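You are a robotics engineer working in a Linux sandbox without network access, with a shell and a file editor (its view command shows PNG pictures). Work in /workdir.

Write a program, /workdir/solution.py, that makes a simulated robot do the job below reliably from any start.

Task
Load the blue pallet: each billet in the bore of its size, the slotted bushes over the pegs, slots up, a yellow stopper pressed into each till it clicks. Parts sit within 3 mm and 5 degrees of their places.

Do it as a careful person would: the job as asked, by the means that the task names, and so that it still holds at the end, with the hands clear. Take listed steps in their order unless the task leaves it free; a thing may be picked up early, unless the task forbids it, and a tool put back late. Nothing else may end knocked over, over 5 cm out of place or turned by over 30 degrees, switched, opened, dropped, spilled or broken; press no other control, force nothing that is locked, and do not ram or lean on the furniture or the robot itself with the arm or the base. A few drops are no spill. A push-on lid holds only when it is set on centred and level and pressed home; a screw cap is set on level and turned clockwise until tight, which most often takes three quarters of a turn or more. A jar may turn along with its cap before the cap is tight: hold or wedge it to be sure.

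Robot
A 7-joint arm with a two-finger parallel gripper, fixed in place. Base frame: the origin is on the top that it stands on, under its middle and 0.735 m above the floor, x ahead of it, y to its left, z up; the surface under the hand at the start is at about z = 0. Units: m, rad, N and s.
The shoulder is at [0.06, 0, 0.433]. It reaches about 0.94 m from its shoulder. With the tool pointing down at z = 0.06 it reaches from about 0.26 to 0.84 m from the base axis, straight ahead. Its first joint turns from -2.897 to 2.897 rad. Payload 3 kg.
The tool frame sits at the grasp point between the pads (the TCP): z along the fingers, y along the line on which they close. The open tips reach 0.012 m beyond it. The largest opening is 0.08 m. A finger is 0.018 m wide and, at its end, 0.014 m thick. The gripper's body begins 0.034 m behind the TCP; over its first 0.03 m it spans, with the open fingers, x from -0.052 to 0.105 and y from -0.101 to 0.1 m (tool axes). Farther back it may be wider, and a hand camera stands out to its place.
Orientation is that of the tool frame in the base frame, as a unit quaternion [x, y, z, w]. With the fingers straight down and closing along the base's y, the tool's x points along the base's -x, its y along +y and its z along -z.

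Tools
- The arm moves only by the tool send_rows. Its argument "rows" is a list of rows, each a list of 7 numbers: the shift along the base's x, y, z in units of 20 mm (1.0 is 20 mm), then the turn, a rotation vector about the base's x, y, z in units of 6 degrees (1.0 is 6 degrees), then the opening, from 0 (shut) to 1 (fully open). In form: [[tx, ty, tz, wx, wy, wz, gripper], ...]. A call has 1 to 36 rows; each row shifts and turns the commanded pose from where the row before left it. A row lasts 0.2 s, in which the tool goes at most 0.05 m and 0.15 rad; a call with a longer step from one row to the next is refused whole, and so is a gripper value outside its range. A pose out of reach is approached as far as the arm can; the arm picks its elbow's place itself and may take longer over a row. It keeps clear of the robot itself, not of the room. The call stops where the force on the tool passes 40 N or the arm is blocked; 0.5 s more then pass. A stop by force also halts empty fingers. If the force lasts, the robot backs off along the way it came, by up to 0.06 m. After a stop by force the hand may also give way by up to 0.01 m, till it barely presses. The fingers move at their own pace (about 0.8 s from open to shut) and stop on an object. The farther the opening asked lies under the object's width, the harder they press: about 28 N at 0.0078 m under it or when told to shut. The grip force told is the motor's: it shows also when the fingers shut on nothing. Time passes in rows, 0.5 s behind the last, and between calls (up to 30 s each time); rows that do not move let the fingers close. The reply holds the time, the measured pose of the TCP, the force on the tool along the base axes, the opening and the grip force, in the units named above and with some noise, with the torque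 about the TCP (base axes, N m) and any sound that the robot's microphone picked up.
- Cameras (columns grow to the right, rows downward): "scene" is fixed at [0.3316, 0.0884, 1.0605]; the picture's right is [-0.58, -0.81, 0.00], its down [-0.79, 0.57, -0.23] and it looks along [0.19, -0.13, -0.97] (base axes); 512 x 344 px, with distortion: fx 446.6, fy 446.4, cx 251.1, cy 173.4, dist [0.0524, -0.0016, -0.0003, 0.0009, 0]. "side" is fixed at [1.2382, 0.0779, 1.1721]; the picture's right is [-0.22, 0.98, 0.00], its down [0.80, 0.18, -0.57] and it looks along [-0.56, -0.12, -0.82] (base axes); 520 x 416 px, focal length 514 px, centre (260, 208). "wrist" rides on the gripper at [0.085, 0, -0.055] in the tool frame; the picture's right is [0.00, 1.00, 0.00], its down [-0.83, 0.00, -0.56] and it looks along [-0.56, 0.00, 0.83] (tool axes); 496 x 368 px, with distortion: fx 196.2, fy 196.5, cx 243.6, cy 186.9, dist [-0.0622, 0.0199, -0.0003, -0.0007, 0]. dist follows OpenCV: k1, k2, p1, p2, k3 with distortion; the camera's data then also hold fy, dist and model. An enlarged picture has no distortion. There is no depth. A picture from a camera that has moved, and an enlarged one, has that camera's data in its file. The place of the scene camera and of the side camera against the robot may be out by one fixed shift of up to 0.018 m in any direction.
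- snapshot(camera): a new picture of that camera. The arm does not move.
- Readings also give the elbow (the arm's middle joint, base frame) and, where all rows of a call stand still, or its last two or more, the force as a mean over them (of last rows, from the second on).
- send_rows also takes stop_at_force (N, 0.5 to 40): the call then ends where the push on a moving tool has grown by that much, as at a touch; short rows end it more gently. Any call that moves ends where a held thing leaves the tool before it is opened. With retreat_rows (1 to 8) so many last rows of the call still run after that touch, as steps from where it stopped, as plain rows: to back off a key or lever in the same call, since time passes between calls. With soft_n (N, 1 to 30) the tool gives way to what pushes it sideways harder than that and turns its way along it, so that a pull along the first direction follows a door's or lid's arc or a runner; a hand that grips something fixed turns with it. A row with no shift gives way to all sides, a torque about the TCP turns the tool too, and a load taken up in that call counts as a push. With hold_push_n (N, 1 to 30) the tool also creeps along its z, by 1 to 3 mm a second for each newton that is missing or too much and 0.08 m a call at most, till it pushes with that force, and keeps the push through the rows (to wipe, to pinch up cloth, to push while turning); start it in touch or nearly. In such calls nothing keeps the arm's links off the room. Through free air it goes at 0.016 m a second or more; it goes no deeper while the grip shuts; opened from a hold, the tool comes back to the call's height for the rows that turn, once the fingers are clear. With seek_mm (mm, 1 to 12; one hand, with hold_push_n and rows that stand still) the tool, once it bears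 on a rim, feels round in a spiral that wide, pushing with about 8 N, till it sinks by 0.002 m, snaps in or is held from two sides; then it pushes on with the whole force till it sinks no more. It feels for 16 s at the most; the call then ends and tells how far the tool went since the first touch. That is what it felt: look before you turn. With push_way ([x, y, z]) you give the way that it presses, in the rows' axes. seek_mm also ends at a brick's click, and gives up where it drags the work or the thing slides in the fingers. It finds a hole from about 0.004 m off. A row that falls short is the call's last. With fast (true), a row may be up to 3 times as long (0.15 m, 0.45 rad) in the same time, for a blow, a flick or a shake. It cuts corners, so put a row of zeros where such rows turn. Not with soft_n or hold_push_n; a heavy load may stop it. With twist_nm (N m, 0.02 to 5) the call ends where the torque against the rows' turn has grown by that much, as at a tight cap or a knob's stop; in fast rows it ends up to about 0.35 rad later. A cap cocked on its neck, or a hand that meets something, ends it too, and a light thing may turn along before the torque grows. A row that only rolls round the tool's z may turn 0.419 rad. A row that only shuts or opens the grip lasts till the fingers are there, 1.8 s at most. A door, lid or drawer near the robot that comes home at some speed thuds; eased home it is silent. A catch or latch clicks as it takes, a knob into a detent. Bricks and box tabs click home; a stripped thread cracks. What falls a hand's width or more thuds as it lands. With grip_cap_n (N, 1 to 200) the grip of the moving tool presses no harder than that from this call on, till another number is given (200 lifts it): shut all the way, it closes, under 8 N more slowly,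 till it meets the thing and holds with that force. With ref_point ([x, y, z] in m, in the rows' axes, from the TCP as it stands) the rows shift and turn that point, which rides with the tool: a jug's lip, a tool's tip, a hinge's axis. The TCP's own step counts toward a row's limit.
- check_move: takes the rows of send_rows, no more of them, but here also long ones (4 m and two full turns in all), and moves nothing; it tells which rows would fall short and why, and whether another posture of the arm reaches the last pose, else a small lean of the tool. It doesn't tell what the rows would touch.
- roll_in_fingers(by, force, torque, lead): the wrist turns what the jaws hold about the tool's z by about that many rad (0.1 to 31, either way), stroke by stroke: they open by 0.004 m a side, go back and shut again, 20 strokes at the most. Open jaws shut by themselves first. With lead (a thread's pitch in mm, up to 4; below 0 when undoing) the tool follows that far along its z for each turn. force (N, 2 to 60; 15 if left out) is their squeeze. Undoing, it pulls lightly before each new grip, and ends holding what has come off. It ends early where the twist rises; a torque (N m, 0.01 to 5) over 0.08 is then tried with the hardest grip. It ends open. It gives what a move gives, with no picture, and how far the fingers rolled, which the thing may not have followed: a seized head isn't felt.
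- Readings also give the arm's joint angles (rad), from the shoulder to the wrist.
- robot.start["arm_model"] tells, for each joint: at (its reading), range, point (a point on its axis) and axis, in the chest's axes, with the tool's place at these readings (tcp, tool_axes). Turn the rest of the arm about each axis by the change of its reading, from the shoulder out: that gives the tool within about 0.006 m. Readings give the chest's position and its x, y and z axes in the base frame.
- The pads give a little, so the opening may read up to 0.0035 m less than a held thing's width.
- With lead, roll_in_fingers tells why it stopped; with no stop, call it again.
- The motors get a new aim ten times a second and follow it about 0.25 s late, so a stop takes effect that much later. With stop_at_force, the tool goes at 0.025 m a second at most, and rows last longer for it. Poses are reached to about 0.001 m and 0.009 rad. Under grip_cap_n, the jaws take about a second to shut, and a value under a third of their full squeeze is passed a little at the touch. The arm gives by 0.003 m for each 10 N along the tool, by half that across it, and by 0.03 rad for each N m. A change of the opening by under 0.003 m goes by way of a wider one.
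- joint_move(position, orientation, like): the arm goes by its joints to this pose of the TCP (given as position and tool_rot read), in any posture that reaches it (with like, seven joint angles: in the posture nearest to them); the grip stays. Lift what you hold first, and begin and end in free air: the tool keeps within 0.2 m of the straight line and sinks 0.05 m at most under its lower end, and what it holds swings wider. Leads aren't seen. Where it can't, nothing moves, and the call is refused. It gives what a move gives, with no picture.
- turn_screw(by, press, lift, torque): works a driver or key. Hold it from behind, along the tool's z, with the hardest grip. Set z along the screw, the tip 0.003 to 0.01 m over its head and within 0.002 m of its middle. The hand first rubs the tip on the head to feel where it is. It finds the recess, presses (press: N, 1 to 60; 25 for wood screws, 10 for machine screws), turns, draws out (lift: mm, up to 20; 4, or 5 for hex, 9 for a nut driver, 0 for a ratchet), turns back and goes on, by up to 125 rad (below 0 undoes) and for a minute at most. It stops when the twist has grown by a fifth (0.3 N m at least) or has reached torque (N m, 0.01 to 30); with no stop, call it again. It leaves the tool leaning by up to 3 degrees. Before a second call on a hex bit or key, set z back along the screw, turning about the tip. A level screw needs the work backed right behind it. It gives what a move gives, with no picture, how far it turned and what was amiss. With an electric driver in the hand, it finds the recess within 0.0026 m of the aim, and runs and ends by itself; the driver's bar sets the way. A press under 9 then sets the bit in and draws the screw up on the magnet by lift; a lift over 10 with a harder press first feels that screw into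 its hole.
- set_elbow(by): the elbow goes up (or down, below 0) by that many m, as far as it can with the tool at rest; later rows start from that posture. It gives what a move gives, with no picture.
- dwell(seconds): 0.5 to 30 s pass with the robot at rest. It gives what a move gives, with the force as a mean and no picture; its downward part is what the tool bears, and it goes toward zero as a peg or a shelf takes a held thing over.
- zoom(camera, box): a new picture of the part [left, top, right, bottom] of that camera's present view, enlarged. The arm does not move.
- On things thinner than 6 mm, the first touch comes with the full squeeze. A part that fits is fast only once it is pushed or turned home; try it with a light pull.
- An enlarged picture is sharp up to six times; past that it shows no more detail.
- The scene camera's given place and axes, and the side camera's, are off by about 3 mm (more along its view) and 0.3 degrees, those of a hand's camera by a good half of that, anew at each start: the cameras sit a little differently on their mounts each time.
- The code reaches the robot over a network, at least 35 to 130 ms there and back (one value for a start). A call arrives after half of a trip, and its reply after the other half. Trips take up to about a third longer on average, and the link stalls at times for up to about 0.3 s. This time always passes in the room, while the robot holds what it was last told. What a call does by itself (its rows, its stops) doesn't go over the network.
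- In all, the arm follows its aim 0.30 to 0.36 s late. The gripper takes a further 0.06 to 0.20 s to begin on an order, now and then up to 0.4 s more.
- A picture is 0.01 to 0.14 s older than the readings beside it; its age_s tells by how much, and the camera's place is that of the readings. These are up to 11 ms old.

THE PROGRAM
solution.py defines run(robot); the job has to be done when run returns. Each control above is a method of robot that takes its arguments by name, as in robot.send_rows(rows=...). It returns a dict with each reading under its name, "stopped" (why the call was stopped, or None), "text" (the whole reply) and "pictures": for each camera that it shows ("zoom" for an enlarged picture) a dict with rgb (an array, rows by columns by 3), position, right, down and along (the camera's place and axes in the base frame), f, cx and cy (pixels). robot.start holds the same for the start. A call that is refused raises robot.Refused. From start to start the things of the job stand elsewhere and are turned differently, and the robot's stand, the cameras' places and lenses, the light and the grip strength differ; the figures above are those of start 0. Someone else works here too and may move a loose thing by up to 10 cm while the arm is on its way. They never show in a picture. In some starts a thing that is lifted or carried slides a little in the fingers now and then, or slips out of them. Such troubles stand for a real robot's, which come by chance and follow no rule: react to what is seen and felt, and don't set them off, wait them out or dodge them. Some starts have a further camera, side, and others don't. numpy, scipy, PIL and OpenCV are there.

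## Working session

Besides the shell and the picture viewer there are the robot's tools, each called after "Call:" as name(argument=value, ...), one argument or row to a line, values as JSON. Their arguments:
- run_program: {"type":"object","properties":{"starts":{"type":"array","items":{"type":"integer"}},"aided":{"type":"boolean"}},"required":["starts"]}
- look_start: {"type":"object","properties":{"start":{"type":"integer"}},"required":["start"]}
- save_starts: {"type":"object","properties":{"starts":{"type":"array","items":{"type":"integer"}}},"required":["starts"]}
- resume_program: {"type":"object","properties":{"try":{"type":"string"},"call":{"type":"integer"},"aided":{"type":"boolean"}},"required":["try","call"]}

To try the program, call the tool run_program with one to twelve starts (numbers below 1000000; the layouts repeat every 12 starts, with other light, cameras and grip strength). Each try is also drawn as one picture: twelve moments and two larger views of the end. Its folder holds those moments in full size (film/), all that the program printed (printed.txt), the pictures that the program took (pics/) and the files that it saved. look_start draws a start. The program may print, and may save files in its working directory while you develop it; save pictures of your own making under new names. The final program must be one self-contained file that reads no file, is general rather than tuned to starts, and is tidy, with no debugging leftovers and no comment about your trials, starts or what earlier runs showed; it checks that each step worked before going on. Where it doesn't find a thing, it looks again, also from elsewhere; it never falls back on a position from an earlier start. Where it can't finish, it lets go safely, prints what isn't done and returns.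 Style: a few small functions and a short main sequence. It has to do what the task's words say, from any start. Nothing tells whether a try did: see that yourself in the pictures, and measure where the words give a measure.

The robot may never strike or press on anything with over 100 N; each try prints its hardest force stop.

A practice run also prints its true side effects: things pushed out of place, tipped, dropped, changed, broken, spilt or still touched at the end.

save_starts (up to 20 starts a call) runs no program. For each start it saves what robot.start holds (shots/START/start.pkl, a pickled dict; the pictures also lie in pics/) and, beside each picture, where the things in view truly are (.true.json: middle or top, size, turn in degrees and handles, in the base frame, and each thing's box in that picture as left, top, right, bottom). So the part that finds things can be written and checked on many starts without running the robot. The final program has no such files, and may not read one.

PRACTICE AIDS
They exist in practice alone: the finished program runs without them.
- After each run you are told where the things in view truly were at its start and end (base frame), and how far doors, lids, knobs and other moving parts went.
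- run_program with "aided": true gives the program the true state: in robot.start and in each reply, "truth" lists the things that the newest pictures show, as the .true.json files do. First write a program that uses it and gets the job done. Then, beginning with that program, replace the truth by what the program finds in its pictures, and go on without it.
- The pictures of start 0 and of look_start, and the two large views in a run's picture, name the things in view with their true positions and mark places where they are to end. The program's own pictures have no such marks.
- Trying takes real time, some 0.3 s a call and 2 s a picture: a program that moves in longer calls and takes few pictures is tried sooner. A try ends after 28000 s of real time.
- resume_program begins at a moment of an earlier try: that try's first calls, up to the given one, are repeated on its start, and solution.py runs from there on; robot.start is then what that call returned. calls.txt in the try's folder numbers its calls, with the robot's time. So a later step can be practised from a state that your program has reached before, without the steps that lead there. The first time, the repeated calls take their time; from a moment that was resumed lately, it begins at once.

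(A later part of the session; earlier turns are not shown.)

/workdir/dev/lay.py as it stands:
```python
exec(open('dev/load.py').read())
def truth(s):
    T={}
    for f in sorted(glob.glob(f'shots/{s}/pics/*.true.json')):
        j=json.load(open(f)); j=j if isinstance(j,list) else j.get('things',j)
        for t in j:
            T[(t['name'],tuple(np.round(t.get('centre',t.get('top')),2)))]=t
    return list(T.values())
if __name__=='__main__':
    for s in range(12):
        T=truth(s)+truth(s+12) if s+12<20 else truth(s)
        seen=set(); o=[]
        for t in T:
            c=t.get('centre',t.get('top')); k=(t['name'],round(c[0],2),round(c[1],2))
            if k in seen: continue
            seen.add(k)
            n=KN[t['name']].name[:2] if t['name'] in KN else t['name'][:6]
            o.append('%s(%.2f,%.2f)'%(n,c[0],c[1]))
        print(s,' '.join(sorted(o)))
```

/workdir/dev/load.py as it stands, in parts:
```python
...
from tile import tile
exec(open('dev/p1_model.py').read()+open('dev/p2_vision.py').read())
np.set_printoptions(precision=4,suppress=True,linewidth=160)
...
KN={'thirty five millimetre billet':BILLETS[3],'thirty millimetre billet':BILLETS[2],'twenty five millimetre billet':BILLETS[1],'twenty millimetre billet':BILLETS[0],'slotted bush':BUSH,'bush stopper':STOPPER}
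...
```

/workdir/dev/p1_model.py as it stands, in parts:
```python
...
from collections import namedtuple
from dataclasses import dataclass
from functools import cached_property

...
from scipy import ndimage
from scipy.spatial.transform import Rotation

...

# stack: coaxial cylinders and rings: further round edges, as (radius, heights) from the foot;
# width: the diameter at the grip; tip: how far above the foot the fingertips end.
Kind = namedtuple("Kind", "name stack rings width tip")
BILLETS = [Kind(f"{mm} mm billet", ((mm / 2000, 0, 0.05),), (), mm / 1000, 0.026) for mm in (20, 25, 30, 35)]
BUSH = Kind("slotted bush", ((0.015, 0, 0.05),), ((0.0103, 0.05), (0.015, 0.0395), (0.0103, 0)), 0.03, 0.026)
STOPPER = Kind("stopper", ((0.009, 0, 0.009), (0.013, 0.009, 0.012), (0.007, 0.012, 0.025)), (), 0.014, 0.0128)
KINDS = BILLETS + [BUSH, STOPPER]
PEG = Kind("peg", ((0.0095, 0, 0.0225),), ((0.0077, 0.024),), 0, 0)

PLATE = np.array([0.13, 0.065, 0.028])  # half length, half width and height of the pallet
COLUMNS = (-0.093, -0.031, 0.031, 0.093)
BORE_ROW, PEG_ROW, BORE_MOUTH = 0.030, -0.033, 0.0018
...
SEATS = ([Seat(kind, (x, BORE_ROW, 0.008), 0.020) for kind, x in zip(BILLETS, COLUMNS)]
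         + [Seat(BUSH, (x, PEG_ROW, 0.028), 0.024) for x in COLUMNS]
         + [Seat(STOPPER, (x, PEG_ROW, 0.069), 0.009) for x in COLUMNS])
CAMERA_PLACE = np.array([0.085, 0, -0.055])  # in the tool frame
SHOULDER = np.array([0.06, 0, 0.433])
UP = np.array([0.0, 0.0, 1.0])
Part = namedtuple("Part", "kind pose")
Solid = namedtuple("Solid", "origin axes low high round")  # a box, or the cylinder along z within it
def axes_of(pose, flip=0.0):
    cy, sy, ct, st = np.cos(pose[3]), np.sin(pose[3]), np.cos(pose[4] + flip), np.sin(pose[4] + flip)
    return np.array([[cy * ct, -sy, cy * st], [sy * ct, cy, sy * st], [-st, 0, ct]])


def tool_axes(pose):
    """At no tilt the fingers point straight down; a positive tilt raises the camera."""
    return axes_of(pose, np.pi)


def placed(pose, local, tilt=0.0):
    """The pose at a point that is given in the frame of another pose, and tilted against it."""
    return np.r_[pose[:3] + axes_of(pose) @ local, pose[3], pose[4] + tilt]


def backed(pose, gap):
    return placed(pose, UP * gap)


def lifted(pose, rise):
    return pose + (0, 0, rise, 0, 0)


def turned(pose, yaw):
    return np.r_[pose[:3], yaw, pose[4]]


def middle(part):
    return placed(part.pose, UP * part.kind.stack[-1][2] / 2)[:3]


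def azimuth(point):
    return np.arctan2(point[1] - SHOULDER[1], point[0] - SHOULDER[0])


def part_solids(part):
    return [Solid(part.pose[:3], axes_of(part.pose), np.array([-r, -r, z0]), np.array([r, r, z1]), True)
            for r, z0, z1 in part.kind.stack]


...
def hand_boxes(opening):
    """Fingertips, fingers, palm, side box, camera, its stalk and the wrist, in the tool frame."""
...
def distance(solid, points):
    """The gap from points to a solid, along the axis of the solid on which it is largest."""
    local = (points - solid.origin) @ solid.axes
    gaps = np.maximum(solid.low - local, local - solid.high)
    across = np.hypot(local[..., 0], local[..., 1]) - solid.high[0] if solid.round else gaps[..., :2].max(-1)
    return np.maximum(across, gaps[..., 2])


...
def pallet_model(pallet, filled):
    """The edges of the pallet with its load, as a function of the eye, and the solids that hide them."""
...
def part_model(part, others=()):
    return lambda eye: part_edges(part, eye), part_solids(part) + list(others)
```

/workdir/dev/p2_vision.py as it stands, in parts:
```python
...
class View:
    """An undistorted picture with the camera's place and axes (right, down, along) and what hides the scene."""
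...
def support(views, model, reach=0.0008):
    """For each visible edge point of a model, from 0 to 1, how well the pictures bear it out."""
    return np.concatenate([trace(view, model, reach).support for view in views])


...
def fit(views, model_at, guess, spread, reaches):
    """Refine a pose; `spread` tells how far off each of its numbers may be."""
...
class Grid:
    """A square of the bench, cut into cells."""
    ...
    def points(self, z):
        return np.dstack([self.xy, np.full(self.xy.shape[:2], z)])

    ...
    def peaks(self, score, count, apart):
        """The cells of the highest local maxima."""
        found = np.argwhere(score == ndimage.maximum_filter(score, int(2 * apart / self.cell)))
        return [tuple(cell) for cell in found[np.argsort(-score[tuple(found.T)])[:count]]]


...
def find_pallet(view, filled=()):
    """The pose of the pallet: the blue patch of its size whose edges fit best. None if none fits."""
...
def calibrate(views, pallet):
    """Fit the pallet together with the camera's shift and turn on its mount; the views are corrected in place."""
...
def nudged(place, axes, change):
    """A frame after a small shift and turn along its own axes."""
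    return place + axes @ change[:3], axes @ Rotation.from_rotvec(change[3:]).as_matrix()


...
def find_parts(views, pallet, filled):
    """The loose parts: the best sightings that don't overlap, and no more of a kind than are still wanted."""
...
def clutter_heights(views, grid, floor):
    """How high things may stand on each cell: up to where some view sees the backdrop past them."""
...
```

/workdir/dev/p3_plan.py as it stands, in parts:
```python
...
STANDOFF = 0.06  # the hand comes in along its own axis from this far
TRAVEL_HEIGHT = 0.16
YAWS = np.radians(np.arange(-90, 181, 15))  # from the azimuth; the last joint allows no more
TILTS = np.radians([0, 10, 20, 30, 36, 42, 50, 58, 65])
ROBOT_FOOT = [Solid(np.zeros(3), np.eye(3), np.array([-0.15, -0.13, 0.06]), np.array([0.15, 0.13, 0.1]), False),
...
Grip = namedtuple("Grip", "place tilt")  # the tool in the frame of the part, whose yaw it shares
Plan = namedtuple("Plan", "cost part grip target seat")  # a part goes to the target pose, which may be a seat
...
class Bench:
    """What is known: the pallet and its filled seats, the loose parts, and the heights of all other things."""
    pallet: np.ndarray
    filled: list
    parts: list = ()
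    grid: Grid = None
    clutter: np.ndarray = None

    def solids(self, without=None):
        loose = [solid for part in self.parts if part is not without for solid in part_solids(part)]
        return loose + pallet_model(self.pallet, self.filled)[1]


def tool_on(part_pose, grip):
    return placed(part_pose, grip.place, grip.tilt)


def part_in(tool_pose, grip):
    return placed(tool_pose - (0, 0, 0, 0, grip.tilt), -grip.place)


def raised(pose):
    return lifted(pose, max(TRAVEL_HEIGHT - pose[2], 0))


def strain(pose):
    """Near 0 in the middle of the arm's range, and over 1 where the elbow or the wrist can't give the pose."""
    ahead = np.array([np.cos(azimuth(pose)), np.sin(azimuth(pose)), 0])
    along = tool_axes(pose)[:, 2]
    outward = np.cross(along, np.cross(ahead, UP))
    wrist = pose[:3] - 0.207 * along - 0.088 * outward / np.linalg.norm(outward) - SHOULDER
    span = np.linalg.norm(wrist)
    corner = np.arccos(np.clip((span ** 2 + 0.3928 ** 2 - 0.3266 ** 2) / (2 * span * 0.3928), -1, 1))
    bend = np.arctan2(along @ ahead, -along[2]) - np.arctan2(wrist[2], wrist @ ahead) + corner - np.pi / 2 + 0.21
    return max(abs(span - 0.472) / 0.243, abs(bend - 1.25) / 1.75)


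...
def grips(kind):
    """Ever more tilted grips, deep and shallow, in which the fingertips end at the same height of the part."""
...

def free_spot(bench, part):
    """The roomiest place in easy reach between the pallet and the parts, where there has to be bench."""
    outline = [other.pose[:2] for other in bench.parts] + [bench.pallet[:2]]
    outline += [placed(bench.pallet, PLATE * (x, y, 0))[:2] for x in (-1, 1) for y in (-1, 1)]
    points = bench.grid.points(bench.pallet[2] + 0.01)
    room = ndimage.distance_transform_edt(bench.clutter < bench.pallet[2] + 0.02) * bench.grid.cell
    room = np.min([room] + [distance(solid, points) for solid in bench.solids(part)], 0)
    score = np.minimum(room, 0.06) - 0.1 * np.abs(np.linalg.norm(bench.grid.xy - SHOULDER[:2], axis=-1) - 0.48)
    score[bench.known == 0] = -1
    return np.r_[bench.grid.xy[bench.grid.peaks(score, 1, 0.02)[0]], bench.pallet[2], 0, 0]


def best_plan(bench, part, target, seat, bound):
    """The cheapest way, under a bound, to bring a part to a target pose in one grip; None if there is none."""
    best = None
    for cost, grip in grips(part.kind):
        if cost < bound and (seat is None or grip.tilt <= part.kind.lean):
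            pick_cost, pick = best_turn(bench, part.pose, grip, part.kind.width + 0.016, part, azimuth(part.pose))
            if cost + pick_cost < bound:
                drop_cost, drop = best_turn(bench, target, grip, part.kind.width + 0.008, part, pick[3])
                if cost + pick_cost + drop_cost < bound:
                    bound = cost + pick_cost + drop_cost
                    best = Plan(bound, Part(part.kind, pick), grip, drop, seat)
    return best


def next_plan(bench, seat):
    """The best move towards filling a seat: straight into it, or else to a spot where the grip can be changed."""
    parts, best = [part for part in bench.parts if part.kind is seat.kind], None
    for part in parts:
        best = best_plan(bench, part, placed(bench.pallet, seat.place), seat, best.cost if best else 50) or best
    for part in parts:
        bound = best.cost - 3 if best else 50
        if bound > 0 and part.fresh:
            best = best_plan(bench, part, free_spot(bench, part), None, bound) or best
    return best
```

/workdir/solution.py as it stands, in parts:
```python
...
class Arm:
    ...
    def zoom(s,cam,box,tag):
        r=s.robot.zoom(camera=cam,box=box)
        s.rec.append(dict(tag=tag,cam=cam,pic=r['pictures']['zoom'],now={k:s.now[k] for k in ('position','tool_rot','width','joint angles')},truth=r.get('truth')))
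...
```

```bash
cd /workdir; python3 - <<'E'
s=open('dev/p3_plan.py').read()
s=s.replace("np.cross(along, np.cross(ahead, UP))","np.cross(along, np.cross(UP, ahead))")
s=s.replace('''    bend = np.arctan2(along @ ahead, -along[2]) - np.arctan2(wrist[2], wrist @ ahead) + corner - np.pi / 2 + 0.21
    return max(abs(span - 0.472) / 0.243, abs(bend - 1.25) / 1.75)''','''    bend = np.arctan2(-along[2], along @ ahead) + np.arctan2(wrist[2], wrist @ ahead) - corner - 0.21
    return max(abs(span - 0.47) / 0.245, abs(bend - 1.5) / 1.5)''')
s=s.replace('''    filled: list
    parts: list = ()
''','''    filled: list
    ground: list  # places where something was seen to stand on the bench
    parts: list = ()
''')
i=s.index('def free_spot'); j=s.index('def best_plan')
s=s[:i]+'''def free_spot(bench, part):
    """The roomiest place in easy reach that lies between places where there is known to be bench."""
    grid, floor = bench.grid, bench.pallet[2]
    room = ndimage.distance_transform_edt(bench.clutter < floor + 0.02) * grid.cell
    room = np.min([room] + [distance(solid, grid.points(floor + 0.01)) for solid in bench.solids(part)], 0)
    score = np.minimum(room, 0.06) - 0.1 * np.abs(np.linalg.norm(grid.xy - SHOULDER[:2], axis=-1) - 0.48)
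    score[Delaunay(bench.ground).find_simplex(grid.xy) < 0] = -1
    return np.r_[grid.xy[grid.peaks(score, 1, 0.02)[0]], floor, 0, 0]


'''+s[j:]
i=s.index('def next_plan')
s=s[:i]+'''def next_plan(bench, seat):
    """The best move towards filling a seat: straight into it, or else to a spot where the grip can be changed."""
    parts, target = [part for part in bench.parts if part.kind is seat.kind], placed(bench.pallet, seat.place)
    best = Plan(50, *[None] * 4)
    for part in parts:
        best = best_plan(bench, part, target, seat, best.cost) or best
    for part in parts if best.cost > REGRIP_COST else ():
        spot = Part(part.kind, free_spot(bench, part))
        second = best_plan(replace(bench, parts=[p for p in bench.parts if p is not part]), spot, target, seat, 50)
        first = second and best_plan(bench, part, spot.pose, None, best.cost - second.cost - REGRIP_COST)
        if first:
            best = first._replace(cost=first.cost + second.cost + REGRIP_COST)
    return best if best.part else None
'''
s=s.replace("TRAVEL_HEIGHT = 0.16\n","TRAVEL_HEIGHT = 0.16\nREGRIP_COST = 2.5\n")
open('dev/p3_plan.py','w').write(s)
s=open('dev/p1_model.py').read()
s=s.replace('''from dataclasses import dataclass
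from functools import cached_property''','''from dataclasses import dataclass, replace
from functools import cached_property, lru_cache''')
s=s.replace("from scipy.spatial.transform","from scipy.spatial import Delaunay\nfrom scipy.spatial.transform")
i=s.index('# stack: coaxial'); j=s.index('PLATE = ')
s=s[:i]+'''# stack: coaxial cylinders and rings: further round edges, as (radius, heights) from the foot;
# width: the diameter at the grip; tip: how far above the foot the fingertips end;
# lean: the most that the hand may be tilted while it seats the part.
Kind = namedtuple("Kind", "name stack rings width tip lean")
BILLETS = [Kind(f"{mm} mm billet", ((mm / 2000, 0, 0.05),), (), mm / 1000, 0.026, 0.65) for mm in (20, 25, 30, 35)]
BUSH = Kind("slotted bush", ((0.015, 0, 0.05),), ((0.0103, 0.05), (0.015, 0.0395), (0.0103, 0)), 0.03, 0.026, 0.65)
STOPPER = Kind("stopper", ((0.009, 0, 0.009), (0.013, 0.009, 0.012), (0.007, 0.012, 0.025)), (), 0.014, 0.0135, 0.4)
KINDS = BILLETS + [BUSH, STOPPER]
PEG = Kind("peg", ((0.0095, 0, 0.0225),), ((0.0077, 0.024),), 0, 0, 0)

'''+s[j:]
open('dev/p1_model.py','w').write(s)
E
cat > dev/p4_arm.py <<'E'


# ---------------------------------------------------------------- the arm

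FULL_OPENING = 0.08


class Surprise(Exception):
    """Something isn't as it was expected; the bench has to be looked over again."""


def camera_axes(picture):
    return Rotation.from_matrix(np.c_[picture["right"], picture["down"], picture["along"]]).as_matrix()


def view_of(picture, eye, axes, blinds):
    return View(picture["rgb"], picture["f"], np.array([picture["cx"], picture["cy"]]) - 0.5, eye, axes, blinds)


class Arm:
    """The robot with its latest readings, the opening that is asked for and the hand camera's mount."""

    def __init__(self, robot):
        self.robot, self.now, self.opening = robot, robot.start, FULL_OPENING
        self.mount = CAMERA_PLACE, self.axes().T @ camera_axes(robot.start["pictures"]["wrist"])

    def axes(self):
        return Rotation.from_quat(self.now["tool_rot"]).as_matrix()

    def pose(self):
        axes, lowest_yaw = self.axes(), azimuth(self.now["position"]) - 0.75 * np.pi
        yaw = lowest_yaw + (np.arctan2(-axes[0, 1], axes[1, 1]) - lowest_yaw) % (2 * np.pi)
        return np.r_[self.now["position"], yaw, np.arctan2(axes[2, 0], -axes[2, 2])]

    def send(self, rows, **options):
        """Run rows of a shift and a turn; gives why they were stopped, or None."""
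        self.now = self.robot.send_rows(rows=[[*map(float, row), self.opening / FULL_OPENING] for row in rows], **options)
        return self.now["stopped"]

    def move(self, path, pace=0.04, **options):
        """Go through poses on straight lines, by at most `pace` a row; gives why it stopped short, or None."""
        poses = [self.pose()]
        for goal in path:
            change = goal - poses[-1]
            count = int(max(np.linalg.norm(change[:3]) / pace, np.linalg.norm(change[3:]) / 0.12)) + 1
            poses += list(np.linspace(poses[-1], goal, count + 1)[1:])
        poses = poses[1:] + poses[-1:]
        for first in range(0, len(poses), 36):
            frames = [(self.pose()[:3], self.axes())] + [(p[:3], tool_axes(p)) for p in poses[first:first + 36]]
            rows = [np.r_[(b - a) / 0.02, Rotation.from_matrix(to @ fro.T).as_rotvec(degrees=True) / 6]
                    for (a, fro), (b, to) in zip(frames, frames[1:])]
            if self.send(rows, **options):
                return self.now["stopped"]
        return None

    def go(self, path, **options):
        """Move through free air, and make sure that the end of the path is reached."""
        stopped, miss = self.move(path, **options), np.abs(self.pose() - path[-1])
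        if stopped or miss[:3].max() > 0.006 or miss[3:].max() > 0.05:
            raise Surprise(stopped or "a pose was not reached")

    def travel(self, goal):
        """Rise, cross over and come down; where the straight way is out of reach, cross at the middle of the range."""
        path = [raised(self.pose()), raised(goal)]
        if max(map(strain, np.linspace(*path, 12)[1:-1])) > 0.97:
            shifts = [(p[:2] - SHOULDER[:2]) * (0.48 / np.linalg.norm(p[:2] - SHOULDER[:2]) - 1) for p in path]
            path[1:1] = [pose + np.r_[shift, 0, 0, 0] for pose, shift in zip(path, shifts)]
        self.go(path + [goal])

    def set_opening(self, opening):
        self.opening = opening
        self.send(np.zeros((1, 6)))

    def holds(self, kind):
        return self.opening == 0 and abs(self.now["width"] + 0.001 - kind.width) < 0.003

    def look(self, point, half_angle):
        """An enlarged picture of the hand camera round a point."""
        place, axes, lens = self.pose()[:3], self.axes(), self.robot.start["pictures"]["wrist"]
        eye, eye_axes = place + axes @ self.mount[0], axes @ self.mount[1]
        local, size = (point - eye) @ eye_axes, np.array(lens["rgb"].shape[1::-1])
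        half = np.minimum(lens["f"] * half_angle / size[0], 0.5) * size
        centre = np.clip((lens["cx"], lens["cy"]) + lens["f"] * local[:2] / local[2], half, size - half)
        box = np.rint([centre - half, centre + half]).astype(int).ravel().tolist()
        picture = self.robot.zoom(camera="wrist", box=box)["pictures"]["zoom"]
        blinds = [Solid(place, axes, low, high, False) for low, high in hand_boxes(self.now["width"])[:7]]
        return view_of(picture, eye, eye_axes, blinds)

    def look_from(self, eye, yaw, tilt):
        """Take the camera to a place, and a wide picture of what lies before the fingers."""
        pose = np.r_[eye, yaw, tilt]
        pose[:3] -= tool_axes(pose) @ CAMERA_PLACE
        self.travel(pose)
        return self.look(eye + tool_axes(pose) @ SIGHT_LINE, 0.8)

    def look_down_on(self, point, yaw, tilt):
        return self.look_from(point - 0.27 * tool_axes((0, 0, 0, yaw, tilt)) @ SIGHT_LINE, yaw, tilt)

    def overview(self):
        size = self.robot.start["pictures"]["scene"]["rgb"].shape[1::-1]
        picture = self.robot.zoom(camera="scene", box=[0, 0, *size])["pictures"]["zoom"]
        return view_of(picture, np.array(picture["position"]), camera_axes(picture), [])
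E
cat > dev/p5_job.py <<'E'


# ---------------------------------------------------------------- looking over the bench

SURVEY_HEIGHT = 0.42
SURVEY_LINE = ((0.24, 0.35), (0.38, 0.35), (0.52, 0.3), (0.62, 0.05))  # the camera's radius and tilt
SURVEY_SIDES = ((0.1, -0.1), (0.2, 0, -0.2), (0.3, 0.1, -0.1, -0.3))  # wider each time that a part is missed


def survey_eye(heading, radius, side):
    return placed((*SHOULDER[:2], SURVEY_HEIGHT, heading, 0), (radius, side, 0))[:3]


def search_pallet(arm, filled):
    """Find the pallet with the fixed camera, else by taking the hand camera round."""
    pallet = find_pallet(arm.overview(), filled)
    for heading in (0, -0.7, 0.7, -1.4, 1.4):
        if pallet is None:
            pallet = find_pallet(arm.look_from(survey_eye(heading, 0.4, 0), heading, 0.35), filled)
    if pallet is None:
        raise Surprise("the pallet is not to be seen")
    return pallet


def pallet_views(arm, pallet):
    return [arm.look_down_on(pallet[:3] + UP * PLATE[2], azimuth(pallet) + yaw, tilt)
            for yaw, tilt in ((2.9, 0.15), (1.5, 0), (-1.3, 0), (0, 0.35))]


def first_look(arm):
    """Find the pallet and calibrate the hand camera on it."""
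    arm.go([lifted(arm.pose(), max(0.35 - arm.pose()[2], 0))])
    views = pallet_views(arm, search_pallet(arm, []))
    pallet = find_pallet(views[-1])
    if pallet is None:
        raise Surprise("the pallet has gone")
    pallet, error = calibrate(views, pallet)
    if min(support([view], pallet_model(pallet, [])).mean() for view in views) < 0.6:
        raise Surprise("the pictures of the pallet don't agree")
    arm.mount = nudged(*arm.mount, error)
    return Bench(pallet, [], [placed(pallet, PLATE * (x, y, 0))[:2] for x in (-1, 1) for y in (-1, 1)])


def track_pallet(bench, views):
    """Correct the pallet's pose, as it is loose; tells whether it was near enough to its last place for that."""
    pose = fit(views, lambda p: pallet_model(p, bench.filled), bench.pallet, (0.005, 0.005, 0.0005, 0.03, 0),
               (0.004, 0.002, 0.001, 0.0007))
    held = support(views, pallet_model(pose, bench.filled))
    if len(held) < 60 or held.mean() < 0.5:
        return False
    bench.pallet = pose
    return True


def survey(arm, bench, sides):
    """Picture the bench from above, and find the pallet, the loose parts and the heights of all else."""
    heading, views = azimuth(bench.pallet), []
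    for index, side in enumerate(sides):
        for radius, tilt in SURVEY_LINE[::(-1) ** index]:
            views.append(arm.look_from(survey_eye(heading, min(radius, np.sqrt(0.63 ** 2 - side ** 2)), side), heading, tilt))
    if not track_pallet(bench, views):
        bench.pallet = np.where([1, 1, 0, 1, 0], search_pallet(arm, bench.filled), bench.pallet)
        raise Surprise("the pallet was moved")
    floor, bench.grid = bench.pallet[2], Grid(bench.pallet, 0.55, 0.004)
    bench.parts = find_parts(views, bench.pallet, bench.filled)
    bench.ground += [part.pose[:2] for part in bench.parts]
    bench.clutter = clutter_heights(views, bench.grid, floor)
    for solid in bench.solids():
        bench.clutter[distance(solid, bench.grid.points(floor + 0.01)) < 0.012] = floor


# ---------------------------------------------------------------- handling

HOVER = 0.02
SEATED = 0.0015  # a part that stands higher than this above its seat isn't home


def pick(arm, bench, part, grip):
    """Look at a part from close by, grip it where it is now and lift it."""
    arm.opening = part.kind.width + 0.016
    arm.travel(backed(tool_on(part.pose, grip), STANDOFF))
    sighting = refine([arm.look(middle(part), 0.45)], part, bench.solids(part), (0.004, 0.002, 0.001, 0.0007))
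    if sighting.support < 0.5:
        raise Surprise(f"the {part.kind.name} is no longer where it was")
    pose = tool_on(sighting.part.pose, grip)
    arm.go([backed(pose, STANDOFF - 0.01), pose], pace=0.01, soft_n=20, stop_at_force=6)
    arm.set_opening(0)
    if not arm.holds(part.kind):
        raise Surprise(f"the fingers missed the {part.kind.name}")
    arm.go([lifted(pose, 0.004), backed(pose, STANDOFF)], pace=0.015)


def held_part(arm, view, kind, grip, others):
    """The part as it sits in the fingers now, for it may have slid."""
    expected, found = part_in(arm.pose(), grip), []
    for slide in (0, 0.004, 0.008, 0.012):
        pose = fit([view], lambda p: part_model(Part(kind, p), others), placed(expected, -UP * slide),
                   (0.002, 0.002, 0.004, 0, 0.06), (0.003, 0.002, 0.001, 0.0005, 0.0005))
        found.append((support([view], part_model(Part(kind, pose), others), 0.0005).mean(), pose))
    held, pose = max(found, key=lambda pair: pair[0])
    if not arm.holds(kind):
        raise Surprise(f"the {kind.name} has slipped out")
    return Part(kind, pose if held > 0.4 else expected)


def grip_of(arm, part):
    return Grip((arm.pose()[:3] - part.pose[:3]) @ axes_of(part.pose), arm.pose()[4] - part.pose[4])


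def aim(arm, bench, plan, grip):
    """Hover over the target, and measure the grip and the seat in one picture; gives both anew."""
    depth, kind = plan.seat.depth if plan.seat else 0, plan.part.kind
    arm.travel(tool_on(lifted(plan.target, depth + HOVER), grip))
    view = arm.look(plan.target[:3] + UP * (depth + HOVER), 0.6)
    part = held_part(arm, view, kind, grip, [])
    view.blinds += part_solids(part)
    if plan.seat and not track_pallet(bench, [view]):
        raise Surprise("the pallet is no longer where it was")
    target = turned(placed(bench.pallet, plan.seat.place), plan.target[3]) if plan.seat else plan.target
    return target, grip_of(arm, part)


def lower(arm, target, grip, depth):
    """Lower the held part until it bears; gives how high its foot then is above the target."""
    arm.go([tool_on(lifted(target, depth + 0.003), grip)], pace=0.005, soft_n=20, stop_at_force=6)
    arm.move([tool_on(lifted(target, -0.003), grip)], pace=0.003, soft_n=5, stop_at_force=7)
    return part_in(arm.pose(), grip)[2] - target[2]


def press(arm, force):
    """Press straight down, feeling for the hole if need be; tells whether something clicked."""
    arm.send(np.zeros((5, 6)), hold_push_n=force, seek_mm=4, push_way=[0, 0, -1])
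    return "snap" in str(arm.now.get("heard"))


def let_go(arm):
    arm.set_opening(min(max(arm.now["width"] + 0.009, arm.opening), FULL_OPENING))
    arm.move([backed(arm.pose(), STANDOFF)], pace=0.015)


def seat_rise(views, bench, seat):
    """How high a part stands above its seat; None if it isn't there."""
    others, found = pallet_model(bench.pallet, [s for s in bench.filled if s != seat])[1], []
    for rise in np.arange(0, seat.depth, 0.004):
        pose = fit(views, lambda p: part_model(Part(seat.kind, p), others), lifted(placed(bench.pallet, seat.place), rise),
                   (0.0003, 0.0003, 0.004, 0, 0), (0.002, 0.001, 0.0007))
        found.append(((support(views, part_model(Part(seat.kind, pose), others)) - 0.45).sum(), pose[2]))
    evidence, height = max(found)
    return height - bench.pallet[2] - seat.place[2] if evidence > 0 else None


def carry_out(arm, bench, plan):
    kind, seat = plan.part.kind, plan.seat
    part = next(p for p in bench.parts if np.array_equal(p.pose[:3], plan.part.pose[:3]))
    bench.parts.remove(part) if False else None
    bench.parts = [p for p in bench.parts if p is not part]
    pick(arm, bench, plan.part, plan.grip)
    target, grip = aim(arm, bench, plan, plan.grip)
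    rise = lower(arm, target, grip, seat.depth if seat else 0)
    if seat and kind is STOPPER:
        clicked = press(arm, 25)
    elif seat and rise > 0.003:
        press(arm, 10)
    let_go(arm)
    if not seat:
        bench.parts.append(Part(kind, target))
        return
    view = arm.look(target[:3] + UP * 0.03, 0.6)
    bench.filled.append(seat)
    track_pallet(bench, [view])
    rise = seat_rise([view], bench, seat)
    if rise is None or rise > SEATED:
        print("not seated", rise)


def run(robot):
    arm, bench, sure, troubles = Arm(robot), None, False, 0
    while troubles < 4 and not (bench and len(bench.filled) == len(SEATS)):
        try:
            bench = bench or first_look(arm)
            if not sure:
                survey(arm, bench, SURVEY_SIDES[0])
                sure = True
            seat = next(seat for seat in SEATS if seat not in bench.filled)
            plan = next_plan(bench, seat)
            if not plan:
                raise Surprise(f"no {seat.kind.name} found")
            carry_out(arm, bench, plan)
        except Surprise as surprise:
            print("surprise:", surprise)
            troubles, sure = troubles + 1, False
            let_go(arm)
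    arm.move([lifted(arm.pose(), 0.1)])
E
sed -i 's/^SHOULDER = /SIGHT_LINE = np.array([-0.27, 0, 0.963])  # from the camera, just clear of the fingers\nSHOULDER = /' dev/p1_model.py
cat > dev/p9_debug.py <<'E'


# ---- development only
import time as _t, traceback as _tb, pickle as _pk
np.set_printoptions(precision=4,suppress=True,linewidth=200)
_L=[]; _S={}
def _log(*a): _L.append(' '.join(str(x) for x in a))
class _Proxy:
    def __init__(s,r): s.r=r; s.start=r.start; s.Refused=r.Refused; s.n=0; s.truth=None
    def __getattr__(s,name):
        def call(**k):
            o=getattr(s.r,name)(**k); s.n+=1
            if o.get('truth'): s.truth=o['truth']
            opt={a:b for a,b in k.items() if a!='rows'}
            if name=='zoom': _log('  #%d zoom'%s.n,k['box'])
            elif 'position' in o: _log('  #%d t%.0f'%(s.n,o.get('time',0)),name[:4],len(k.get('rows',[])),opt,o['position'],'w',o['width'],'F',o['contact_force'],'J',np.round(o['joint angles'],1).tolist(),o.get('heard') or '',('STOP '+o['stopped']) if o['stopped'] else '')
            else: _log('  #%d'%s.n,name,o['text'][:200])
            return o
        return call
def _wrap(name,show):
    f=globals()[name]
    def g(*a,**k):
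        t=_t.process_time(); r=f(*a,**k)
        try: _log(name,show(r,*a),'(%.1fs)'%(_t.process_time()-t))
        except Exception as e: _log(name,'logfail',repr(e))
        return r
    globals()[name]=g
def _true(p):
    T=[x for x in _S['r'].truth or [] if 'centre' in x]
    if not T: return ''
    x=min(T,key=lambda x:np.linalg.norm(np.array(x['centre'])-middle(p)))
    return 'est-true %s'%np.round((middle(p)-x['centre'])*1000,1)
def _g(g): return 'grip %s %.1fdeg'%(np.round(g.place*1000,1),np.degrees(g.tilt))
_wrap('next_plan',lambda r,b,*a:r and ('\n== %s cost %.2f'%(r.part.kind.name,r.cost),r.part.pose,_g(r.grip),r.target,'SEAT' if r.seat else 'STAGE') and ' '.join(map(str,('\n== %s cost %.2f'%(r.part.kind.name,r.cost),r.part.pose,_g(r.grip),r.target,'SEAT' if r.seat else 'STAGE'))))
_wrap('find_parts',lambda r,*a:[(p.kind.name[:2],np.round(p.pose,3).tolist()) for p in r])
_wrap('calibrate',lambda r,*a:(r[0],r[1]*1000))
_wrap('track_pallet',lambda r,b,v:(r,b.pallet,round(float(support(v,pallet_model(b.pallet,b.filled)).mean()),2)))
_wrap('held_part',lambda r,arm,view,kind,grip,*a:(_g(grip_of(arm,r)),'was',_g(grip),round(float(support([view],part_model(r),0.0005).mean()),2),_true(r)))
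_wrap('lower',lambda r,*a:r)
_wrap('seat_rise',lambda r,*a:r)
_refine=refine
def refine(views,part,others,reaches):
    r=_refine(views,part,others,reaches)
    if len(reaches)>3: _log('refine',np.round((r.part.pose-part.pose)*1000,1),'%.2f'%r.support,_true(r.part))
    return r
_print=print
def print(*a): _print(*a); _log('!!',*a)
_run=run
def run(robot):
    _S['r']=_Proxy(robot)
    try: _run(_S['r'])
    except Exception: print(_tb.format_exc()[-900:])
    finally: open('log.txt','w').write('\n'.join(_L)+'\n')
E
cat > dev/build.sh <<'E'
#!/bin/bash
cd /workdir
if [ "$1" = final ]; then cat dev/p[1-5]_*.py > solution.py; else cat dev/p[1-5]_*.py dev/p9_debug.py > solution.py; fi
python3 -c "import ast;ast.parse(open('solution.py').read())" && wc -l solution.py
E
chmod +x dev/build.sh; dev/build.sh
sed -i "s#exec(open('dev/p1_model.py').read()+open('dev/p2_vision.py').read())#exec(''.join(open(f).read() for f in sorted(glob.glob('dev/p[1-5]_*.py'))))#" dev/load.py
cat > dev/t3.py <<'E'
exec(open('dev/lay.py').read().split("if __name__")[0])
# offline planning on the true layouts, with no clutter
PAL={0:(.54,-.025,0),1:(.364,-.4,-.785),2:(.54,-.025,0),3:(.40,.36,.785),4:(.54,-.025,0),5:(.49,-.025,0),6:(.44,.03,0),7:(.49,.03,0),8:(.33,.36,.785),9:(.54,-.025,0),10:(.44,-.025,0),11:(.54,-.025,0)}
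for s in range(12):
    T=truth(s); P=np.array([*PAL[s][:2],0,PAL[s][2],0.])
    b=Bench(P,[],[placed(P, PLATE * (x, y, 0))[:2] for x in (-1, 1) for y in (-1, 1)])
    b.parts=[Part(KN[t['name']],np.r_[t['centre'][:2],0,0,0]) for t in T if t['name'] in KN]
    b.ground+=[p.pose[:2] for p in b.parts]; b.grid=Grid(P,.55,.004); b.clutter=np.zeros(b.grid.xy.shape[:2])
    o=[]; t=time.time()
    for seat in SEATS:
        for k in range(3):
            p=next_plan(b,seat)
            if not p: o.append(seat.kind.name[:2]+':NONE'); break
            b.parts=[q for q in b.parts if not np.array_equal(q.pose[:3],p.part.pose[:3])]
            o.append('%s:%.1f/%d%s'%(seat.kind.name[:2],p.cost,round(np.degrees(p.grip.tilt)),'' if p.seat else 'S'))
            if p.seat: b.filled.append(seat); break
            b.parts.append(Part(seat.kind,p.target))
    print(s,'%.0fs'%(time.time()-t),' '.join(o))
E
python3 dev/t3.py
```

```text
926 solution.py
0 2s 20:0.6/10 25:NONE 30:0.6/0 35:0.5/0 sl:0.2/10 sl:0.5/20 sl:0.5/20 sl:0.9/30 st:0.9/10 st:1.1/10 st:1.2/20 st:4.7/36S st:0.9/10
1 2s 20:0.6/10 25:0.7/10 30:1.2/20 35:0.5/0 sl:0.5/20 sl:0.4/20 sl:0.5/20 sl:0.5/20 st:0.9/10 st:0.8/0 st:0.8/0 st:1.3/20
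2 3s 20:0.6/10 25:0.6/10 30:0.5/0 35:3.5/36 sl:0.2/10 sl:0.2/10 sl:0.3/10 sl:0.7/20 st:0.9/10 st:0.8/0 st:1.2/20 st:1.4/0
3 2s 20:0.6/10 25:0.6/10 30:0.5/0 35:0.5/0 sl:0.2/10 sl:0.5/20 sl:0.5/20 sl:0.5/20 st:0.9/10 st:0.9/0 st:2.1/20 st:2.7/20
4 3s 20:0.7/10 25:0.6/10 30:0.5/0 35:3.5/36 sl:0.2/10 sl:0.2/10 sl:0.4/20 sl:0.9/30 st:0.9/10 st:0.8/0 st:1.7/20 st:4.3/30S st:0.9/10
5 2s 20:0.9/20 25:0.6/10 30:0.6/10 35:0.5/0 sl:0.3/10 sl:0.5/20 sl:0.9/30 sl:2.4/36 st:0.9/10 st:1.1/20 st:1.2/20 st:1.5/20
6 3s 20:0.9/20 25:1.0/10 30:0.6/10 35:0.6/10 sl:0.5/20 sl:0.5/10 sl:0.9/30 sl:4.3/42S sl:0.2/10 st:1.2/20 st:1.0/10 st:1.2/20 st:4.6/36S st:0.9/10
7 2s 20:1.0/20 25:0.7/10 30:0.9/20 35:0.5/0 sl:0.4/10 sl:0.5/20 sl:0.5/10 sl:0.9/30 st:0.9/10 st:0.9/10 st:1.2/20 st:2.0/20
8 2s 20:0.6/10 25:0.6/10 30:0.6/10 35:0.5/0 sl:0.2/10 sl:0.5/20 sl:0.6/20 sl:0.9/30 st:1.0/10 st:1.2/10 st:1.5/20 st:2.6/20
9 2s 20:0.6/10 25:0.7/10 30:0.5/0 35:0.5/0 sl:0.2/10 sl:0.5/20 sl:0.5/20 sl:0.5/20 st:1.2/20 st:1.2/20 st:1.9/20 st:2.3/20
10 3s 20:0.9/20 25:0.9/20 30:0.6/10 35:0.6/10 sl:0.5/20 sl:0.6/20 sl:1.3/36 sl:5.1/50S sl:0.2/10 st:1.2/20 st:0.9/10 st:1.9/20 st:4.7/36S st:0.9/10
11 2s 20:0.8/10 25:0.6/10 30:0.5/0 35:0.5/0 sl:0.2/10 sl:0.3/10 sl:0.5/20 sl:0.9/30 st:0.9/10 st:0.8/0 st:0.9/0 st:1.1/20
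```

```bash
cd /workdir; sed -i 's|abs(bend - 1.5) / 1.5)|abs(bend - 1.3) / 1.75)|' dev/p3_plan.py; cat > dev/t4.py <<'E'
exec(open('dev/lay.py').read().split("if __name__")[0])
T=truth(0); print([t['centre'] for t in T if 'twenty five' in t['name']])
p=np.array([.913,-.073,0,0,0.]); p[3]=azimuth(p)+np.pi
for c,g in grips(BILLETS[1]):
    t=tool_on(p,g); print(round(c,2),g,t,[round(strain(x),3) for x in (t,backed(t,.06),raised(backed(t,.06)))])
E
python3 dev/t4.py; python3 dev/t3.py
```

```text
[[0.913, -0.073, 0.025]]
0.0 Grip(place=array([0.   , 0.   , 0.038]), tilt=np.float64(0.0)) [ 0.913  -0.073   0.038   3.0562  0.    ] [np.float64(1.309), np.float64(1.26), np.float64(1.228)]
0.09 Grip(place=array([0.    , 0.    , 0.0394]), tilt=np.float64(0.17453292519943295)) [ 0.913  -0.073   0.0394  3.0562  0.1745] [np.float64(1.19), np.float64(1.093), np.float64(1.053)]
0.37 Grip(place=array([0.    , 0.    , 0.0404]), tilt=np.float64(0.3490658503988659)) [ 0.913  -0.073   0.0404  3.0562  0.3491] [np.float64(1.097), np.float64(0.953), np.float64(0.901)]
0.82 Grip(place=array([0.    , 0.    , 0.0409]), tilt=np.float64(0.5235987755982988)) [ 0.913  -0.073   0.0409  3.0562  0.5236] [np.float64(1.035), np.float64(0.849), np.float64(0.779)]
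1.42 Grip(place=array([0.003 , 0.    , 0.0409]), tilt=np.float64(0.5235987755982988)) [ 0.91   -0.0727  0.0409  3.0562  0.5236] [np.float64(1.023), np.float64(0.838), np.float64(0.767)]
1.18 Grip(place=array([0.   , 0.   , 0.041]), tilt=np.float64(0.6283185307179586)) [ 0.913  -0.073   0.041   3.0562  0.6283] [np.float64(1.014), np.float64(0.808), np.float64(0.724)]
1.78 Grip(place=array([0.0035, 0.    , 0.041 ]), tilt=np.float64(0.6283185307179586)) [ 0.9095 -0.0727  0.041   3.0562  0.6283] [np.float64(1.001), np.float64(0.795), np.float64(0.71)]
1.61 Grip(place=array([0.    , 0.    , 0.0409]), tilt=np.float64(0.7330382858376184)) [ 0.913  -0.073   0.0409  3.0562  0.733 ] [np.float64(1.007), np.float64(0.816), np.float64(0.795)]
2.21 Grip(place=array([0.004 , 0.    , 0.0409]), tilt=np.float64(0.7330382858376184)) [ 0.909  -0.0727  0.0409  3.0562  0.733 ] [np.float64(0.992), np.float64(0.824), np.float64(0.802)]
2.28 Grip(place=array([0.    , 0.    , 0.0406]), tilt=np.float64(0.8726646259971648)) [ 0.913  -0.073   0.0406  3.0562  0.8727] [np.float64(1.018), np.float64(0.932), np.float64(0.916)]
2.88 Grip(place=array([0.0046, 0.    , 0.0406]), tilt=np.float64(0.8726646259971648)) [ 0.9084 -0.0726  0.0406  3.0562  0.8727] [np.float64(1.001), np.float64(0.941), np.float64(0.923)]
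3.07 Grip(place=array([0.  , 0.  , 0.04]), tilt=np.float64(1.0122909661567112)) [ 0.913  -0.073   0.04    3.0562  1.0123] [np.float64(1.053), np.float64(1.032), np.float64(1.026)]
3.67 Grip(place=array([0.0051, 0.    , 0.04  ]), tilt=np.float64(1.0122909661567112)) [ 0.9079 -0.0726  0.04    3.0562  1.0123] [np.float64(1.035), np.float64(1.043), np.float64(1.034)]
3.86 Grip(place=array([0.    , 0.    , 0.0392]), tilt=np.float64(1.1344640137963142)) [ 0.913  -0.073   0.0392  3.0562  1.1345] [np.float64(1.102), np.float64(1.104), np.float64(1.113)]
4.46 Grip(place=array([0.0054, 0.    , 0.0392]), tilt=np.float64(1.1344640137963142)) [ 0.9076 -0.0725  0.0392  3.0562  1.1345] [np.float64(1.083), np.float64(1.117), np.float64(1.122)]
0 3s 20:0.5/0 25:7.1/42S 25:0.5/0 30:0.6/0 35:0.5/0 sl:0.1/0 sl:0.2/10 sl:0.5/20 sl:0.9/30 st:0.8/0 st:0.8/0 st:1.0/10 st:4.7/36S st:0.9/0
1 3s 20:0.5/0 25:0.5/0 30:1.1/20 35:0.5/0 sl:0.1/0 sl:0.2/10 sl:0.5/20 sl:0.5/20 st:0.8/0 st:0.8/0 st:0.8/0 st:0.8/0
2 3s 20:0.6/0 25:0.5/0 30:0.5/0 35:3.4/36 sl:0.1/0 sl:0.1/0 sl:0.2/0 sl:0.5/20 st:0.8/0 st:0.8/0 st:0.8/0 st:0.9/0
3 2s 20:0.5/0 25:0.5/0 30:0.5/0 35:0.5/0 sl:0.1/0 sl:0.1/0 sl:0.2/10 sl:0.5/20 st:0.8/0 st:0.9/0 st:1.2/20 st:2.6/20
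4 3s 20:0.6/0 25:0.5/0 30:0.5/0 35:3.3/36 sl:0.1/0 sl:0.1/0 sl:0.1/0 sl:0.5/20 st:0.8/0 st:0.8/0 st:0.9/10 st:4.3/30S st:0.9/0
5 2s 20:0.5/0 25:0.5/0 30:0.5/0 35:0.5/0 sl:0.1/0 sl:0.2/10 sl:0.9/30 sl:2.4/36 st:0.8/0 st:0.8/0 st:0.9/0 st:1.2/20
6 3s 20:0.6/10 25:0.6/0 30:0.5/0 35:0.5/0 sl:0.2/10 sl:0.2/0 sl:0.9/30 sl:4.2/42S sl:0.1/0 st:0.9/10 st:0.8/0 st:1.2/0 st:4.5/36S st:0.8/0
7 3s 20:0.5/0 25:0.6/0 30:0.5/0 35:0.5/0 sl:0.1/0 sl:0.2/0 sl:0.5/20 sl:0.9/30 st:0.8/0 st:0.8/0 st:0.9/0 st:1.3/20
8 2s 20:0.5/0 25:0.5/0 30:0.5/0 35:0.5/0 sl:0.1/0 sl:0.2/10 sl:0.2/10 sl:0.9/30 st:0.9/0 st:1.0/0 st:1.1/10 st:1.2/20
9 2s 20:0.5/0 25:0.5/0 30:0.5/0 35:0.5/0 sl:0.1/0 sl:0.1/0 sl:0.4/10 sl:0.5/20 st:0.8/0 st:0.9/10 st:0.9/0 st:2.2/20
10 3s 20:0.6/10 25:0.5/0 30:0.5/0 35:0.5/0 sl:0.2/10 sl:0.2/0 sl:1.3/36 sl:5.0/50S sl:0.1/0 st:0.9/10 st:0.8/0 st:1.2/20 st:4.7/36S st:0.9/0
11 3s 20:0.6/0 25:0.5/0 30:0.5/0 35:0.5/0 sl:0.1/0 sl:0.2/0 sl:0.2/10 sl:0.9/30 st:0.8/0 st:0.8/0 st:0.9/0 st:1.1/20
```

```bash
cd /workdir; dev/build.sh
```

```text
926 solution.py
```

Call:
run_program(
  starts=[1],
  aided=true,
)

```text
start 1: the program ran to its end; ended at 152 s after 94 calls; force stops 0; side effects: none; picture: runs/012_start1/film.png
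truly, at the start (base frame, m): thirty five millimetre billet middle [0.491, -0.519, 0.025], turned -32.0 degrees; thirty millimetre billet middle [0.374, -0.737, 0.025], turned -169.0 degrees; twenty five millimetre billet middle [0.221, -0.406, 0.025], turned 78.0 degrees; twenty millimetre billet middle [0.319, -0.539, 0.025], turned -78.0 degrees; slotted bush middle [0.165, -0.337, 0.025], turned 22.0 degrees; slotted bush middle [0.184, -0.248, 0.025], turned -129.0 degrees; slotted bush middle [0.074, -0.258, 0.025], turned -121.0 degrees; slotted bush middle [0.262, -0.221, 0.025], turned 154.0 degrees; bush stopper middle [0.464, -0.604, 0.013], turned 96.0 degrees; bush stopper middle [0.419, -0.657, 0.013], turned 70.0 degrees; bush stopper middle [0.262, -0.587, 0.013], turned -90.0 degrees; bush stopper middle [0.336, -0.231, 0.013], turned -145.0 degrees; pulse button middle [0.097, -0.599, 0.075], slid to -0.0 (shut 0.0, open 0.004); bore plug middle [0.12, -0.495, 0.018], turned 45.0 degrees; bore plug middle [0.11, -0.456, 0.018], turned 45.0 degrees; demagnetiser power switch middle [0.044, -0.652, 0.081], turned to 0.0 degrees (shut 0.0, open 60.0)
truly, at the end (base frame, m): thirty five millimetre billet middle [0.491, -0.519, 0.025], turned -32.0 degrees; thirty millimetre billet middle [0.374, -0.737, 0.025], turned -169.0 degrees; twenty five millimetre billet middle [0.183, -0.386, 0.013], turned 64.0 degrees; twenty millimetre billet middle [0.32, -0.313, 0.033], turned -78.0 degrees; slotted bush middle [0.165, -0.337, 0.025], turned 22.0 degrees; slotted bush middle [0.184, -0.248, 0.025], turned -129.0 degrees; slotted bush middle [0.074, -0.258, 0.025], turned -121.0 degrees; slotted bush middle [0.262, -0.221, 0.025], turned 154.0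 degrees; bush stopper middle [0.464, -0.604, 0.013], turned 96.0 degrees; bush stopper middle [0.419, -0.657, 0.013], turned 70.0 degrees; bush stopper middle [0.262, -0.587, 0.013], turned -90.0 degrees; bush stopper middle [0.336, -0.231, 0.013], turned -145.0 degrees
truly, parts that move: pulse button slides from 0 (shut) to 4 (open) mm: -0 at the start, -0 to -0 on the way, -0 at the end; demagnetiser power switch turns from 0 (shut) to 60 (open) degrees: 0 at the start, 0 to 0 on the way, 0 at the end; comparator head slides from 0 (shut) to 42 (open) mm: 0.3 at the start, 0.3 to 0.3 on the way, 0.3 at the end; vice jaw slides from 0 (shut) to 36 (open) mm: 0 at the start, 0 to 0 on the way, 0 at the end
surprise: a pose was not reached
surprise: stopped in row 1: the held thing left the tool; the commanded pose is now the measured one
surprise: no 25 mm billet found
surprise: no 25 mm billet found
```

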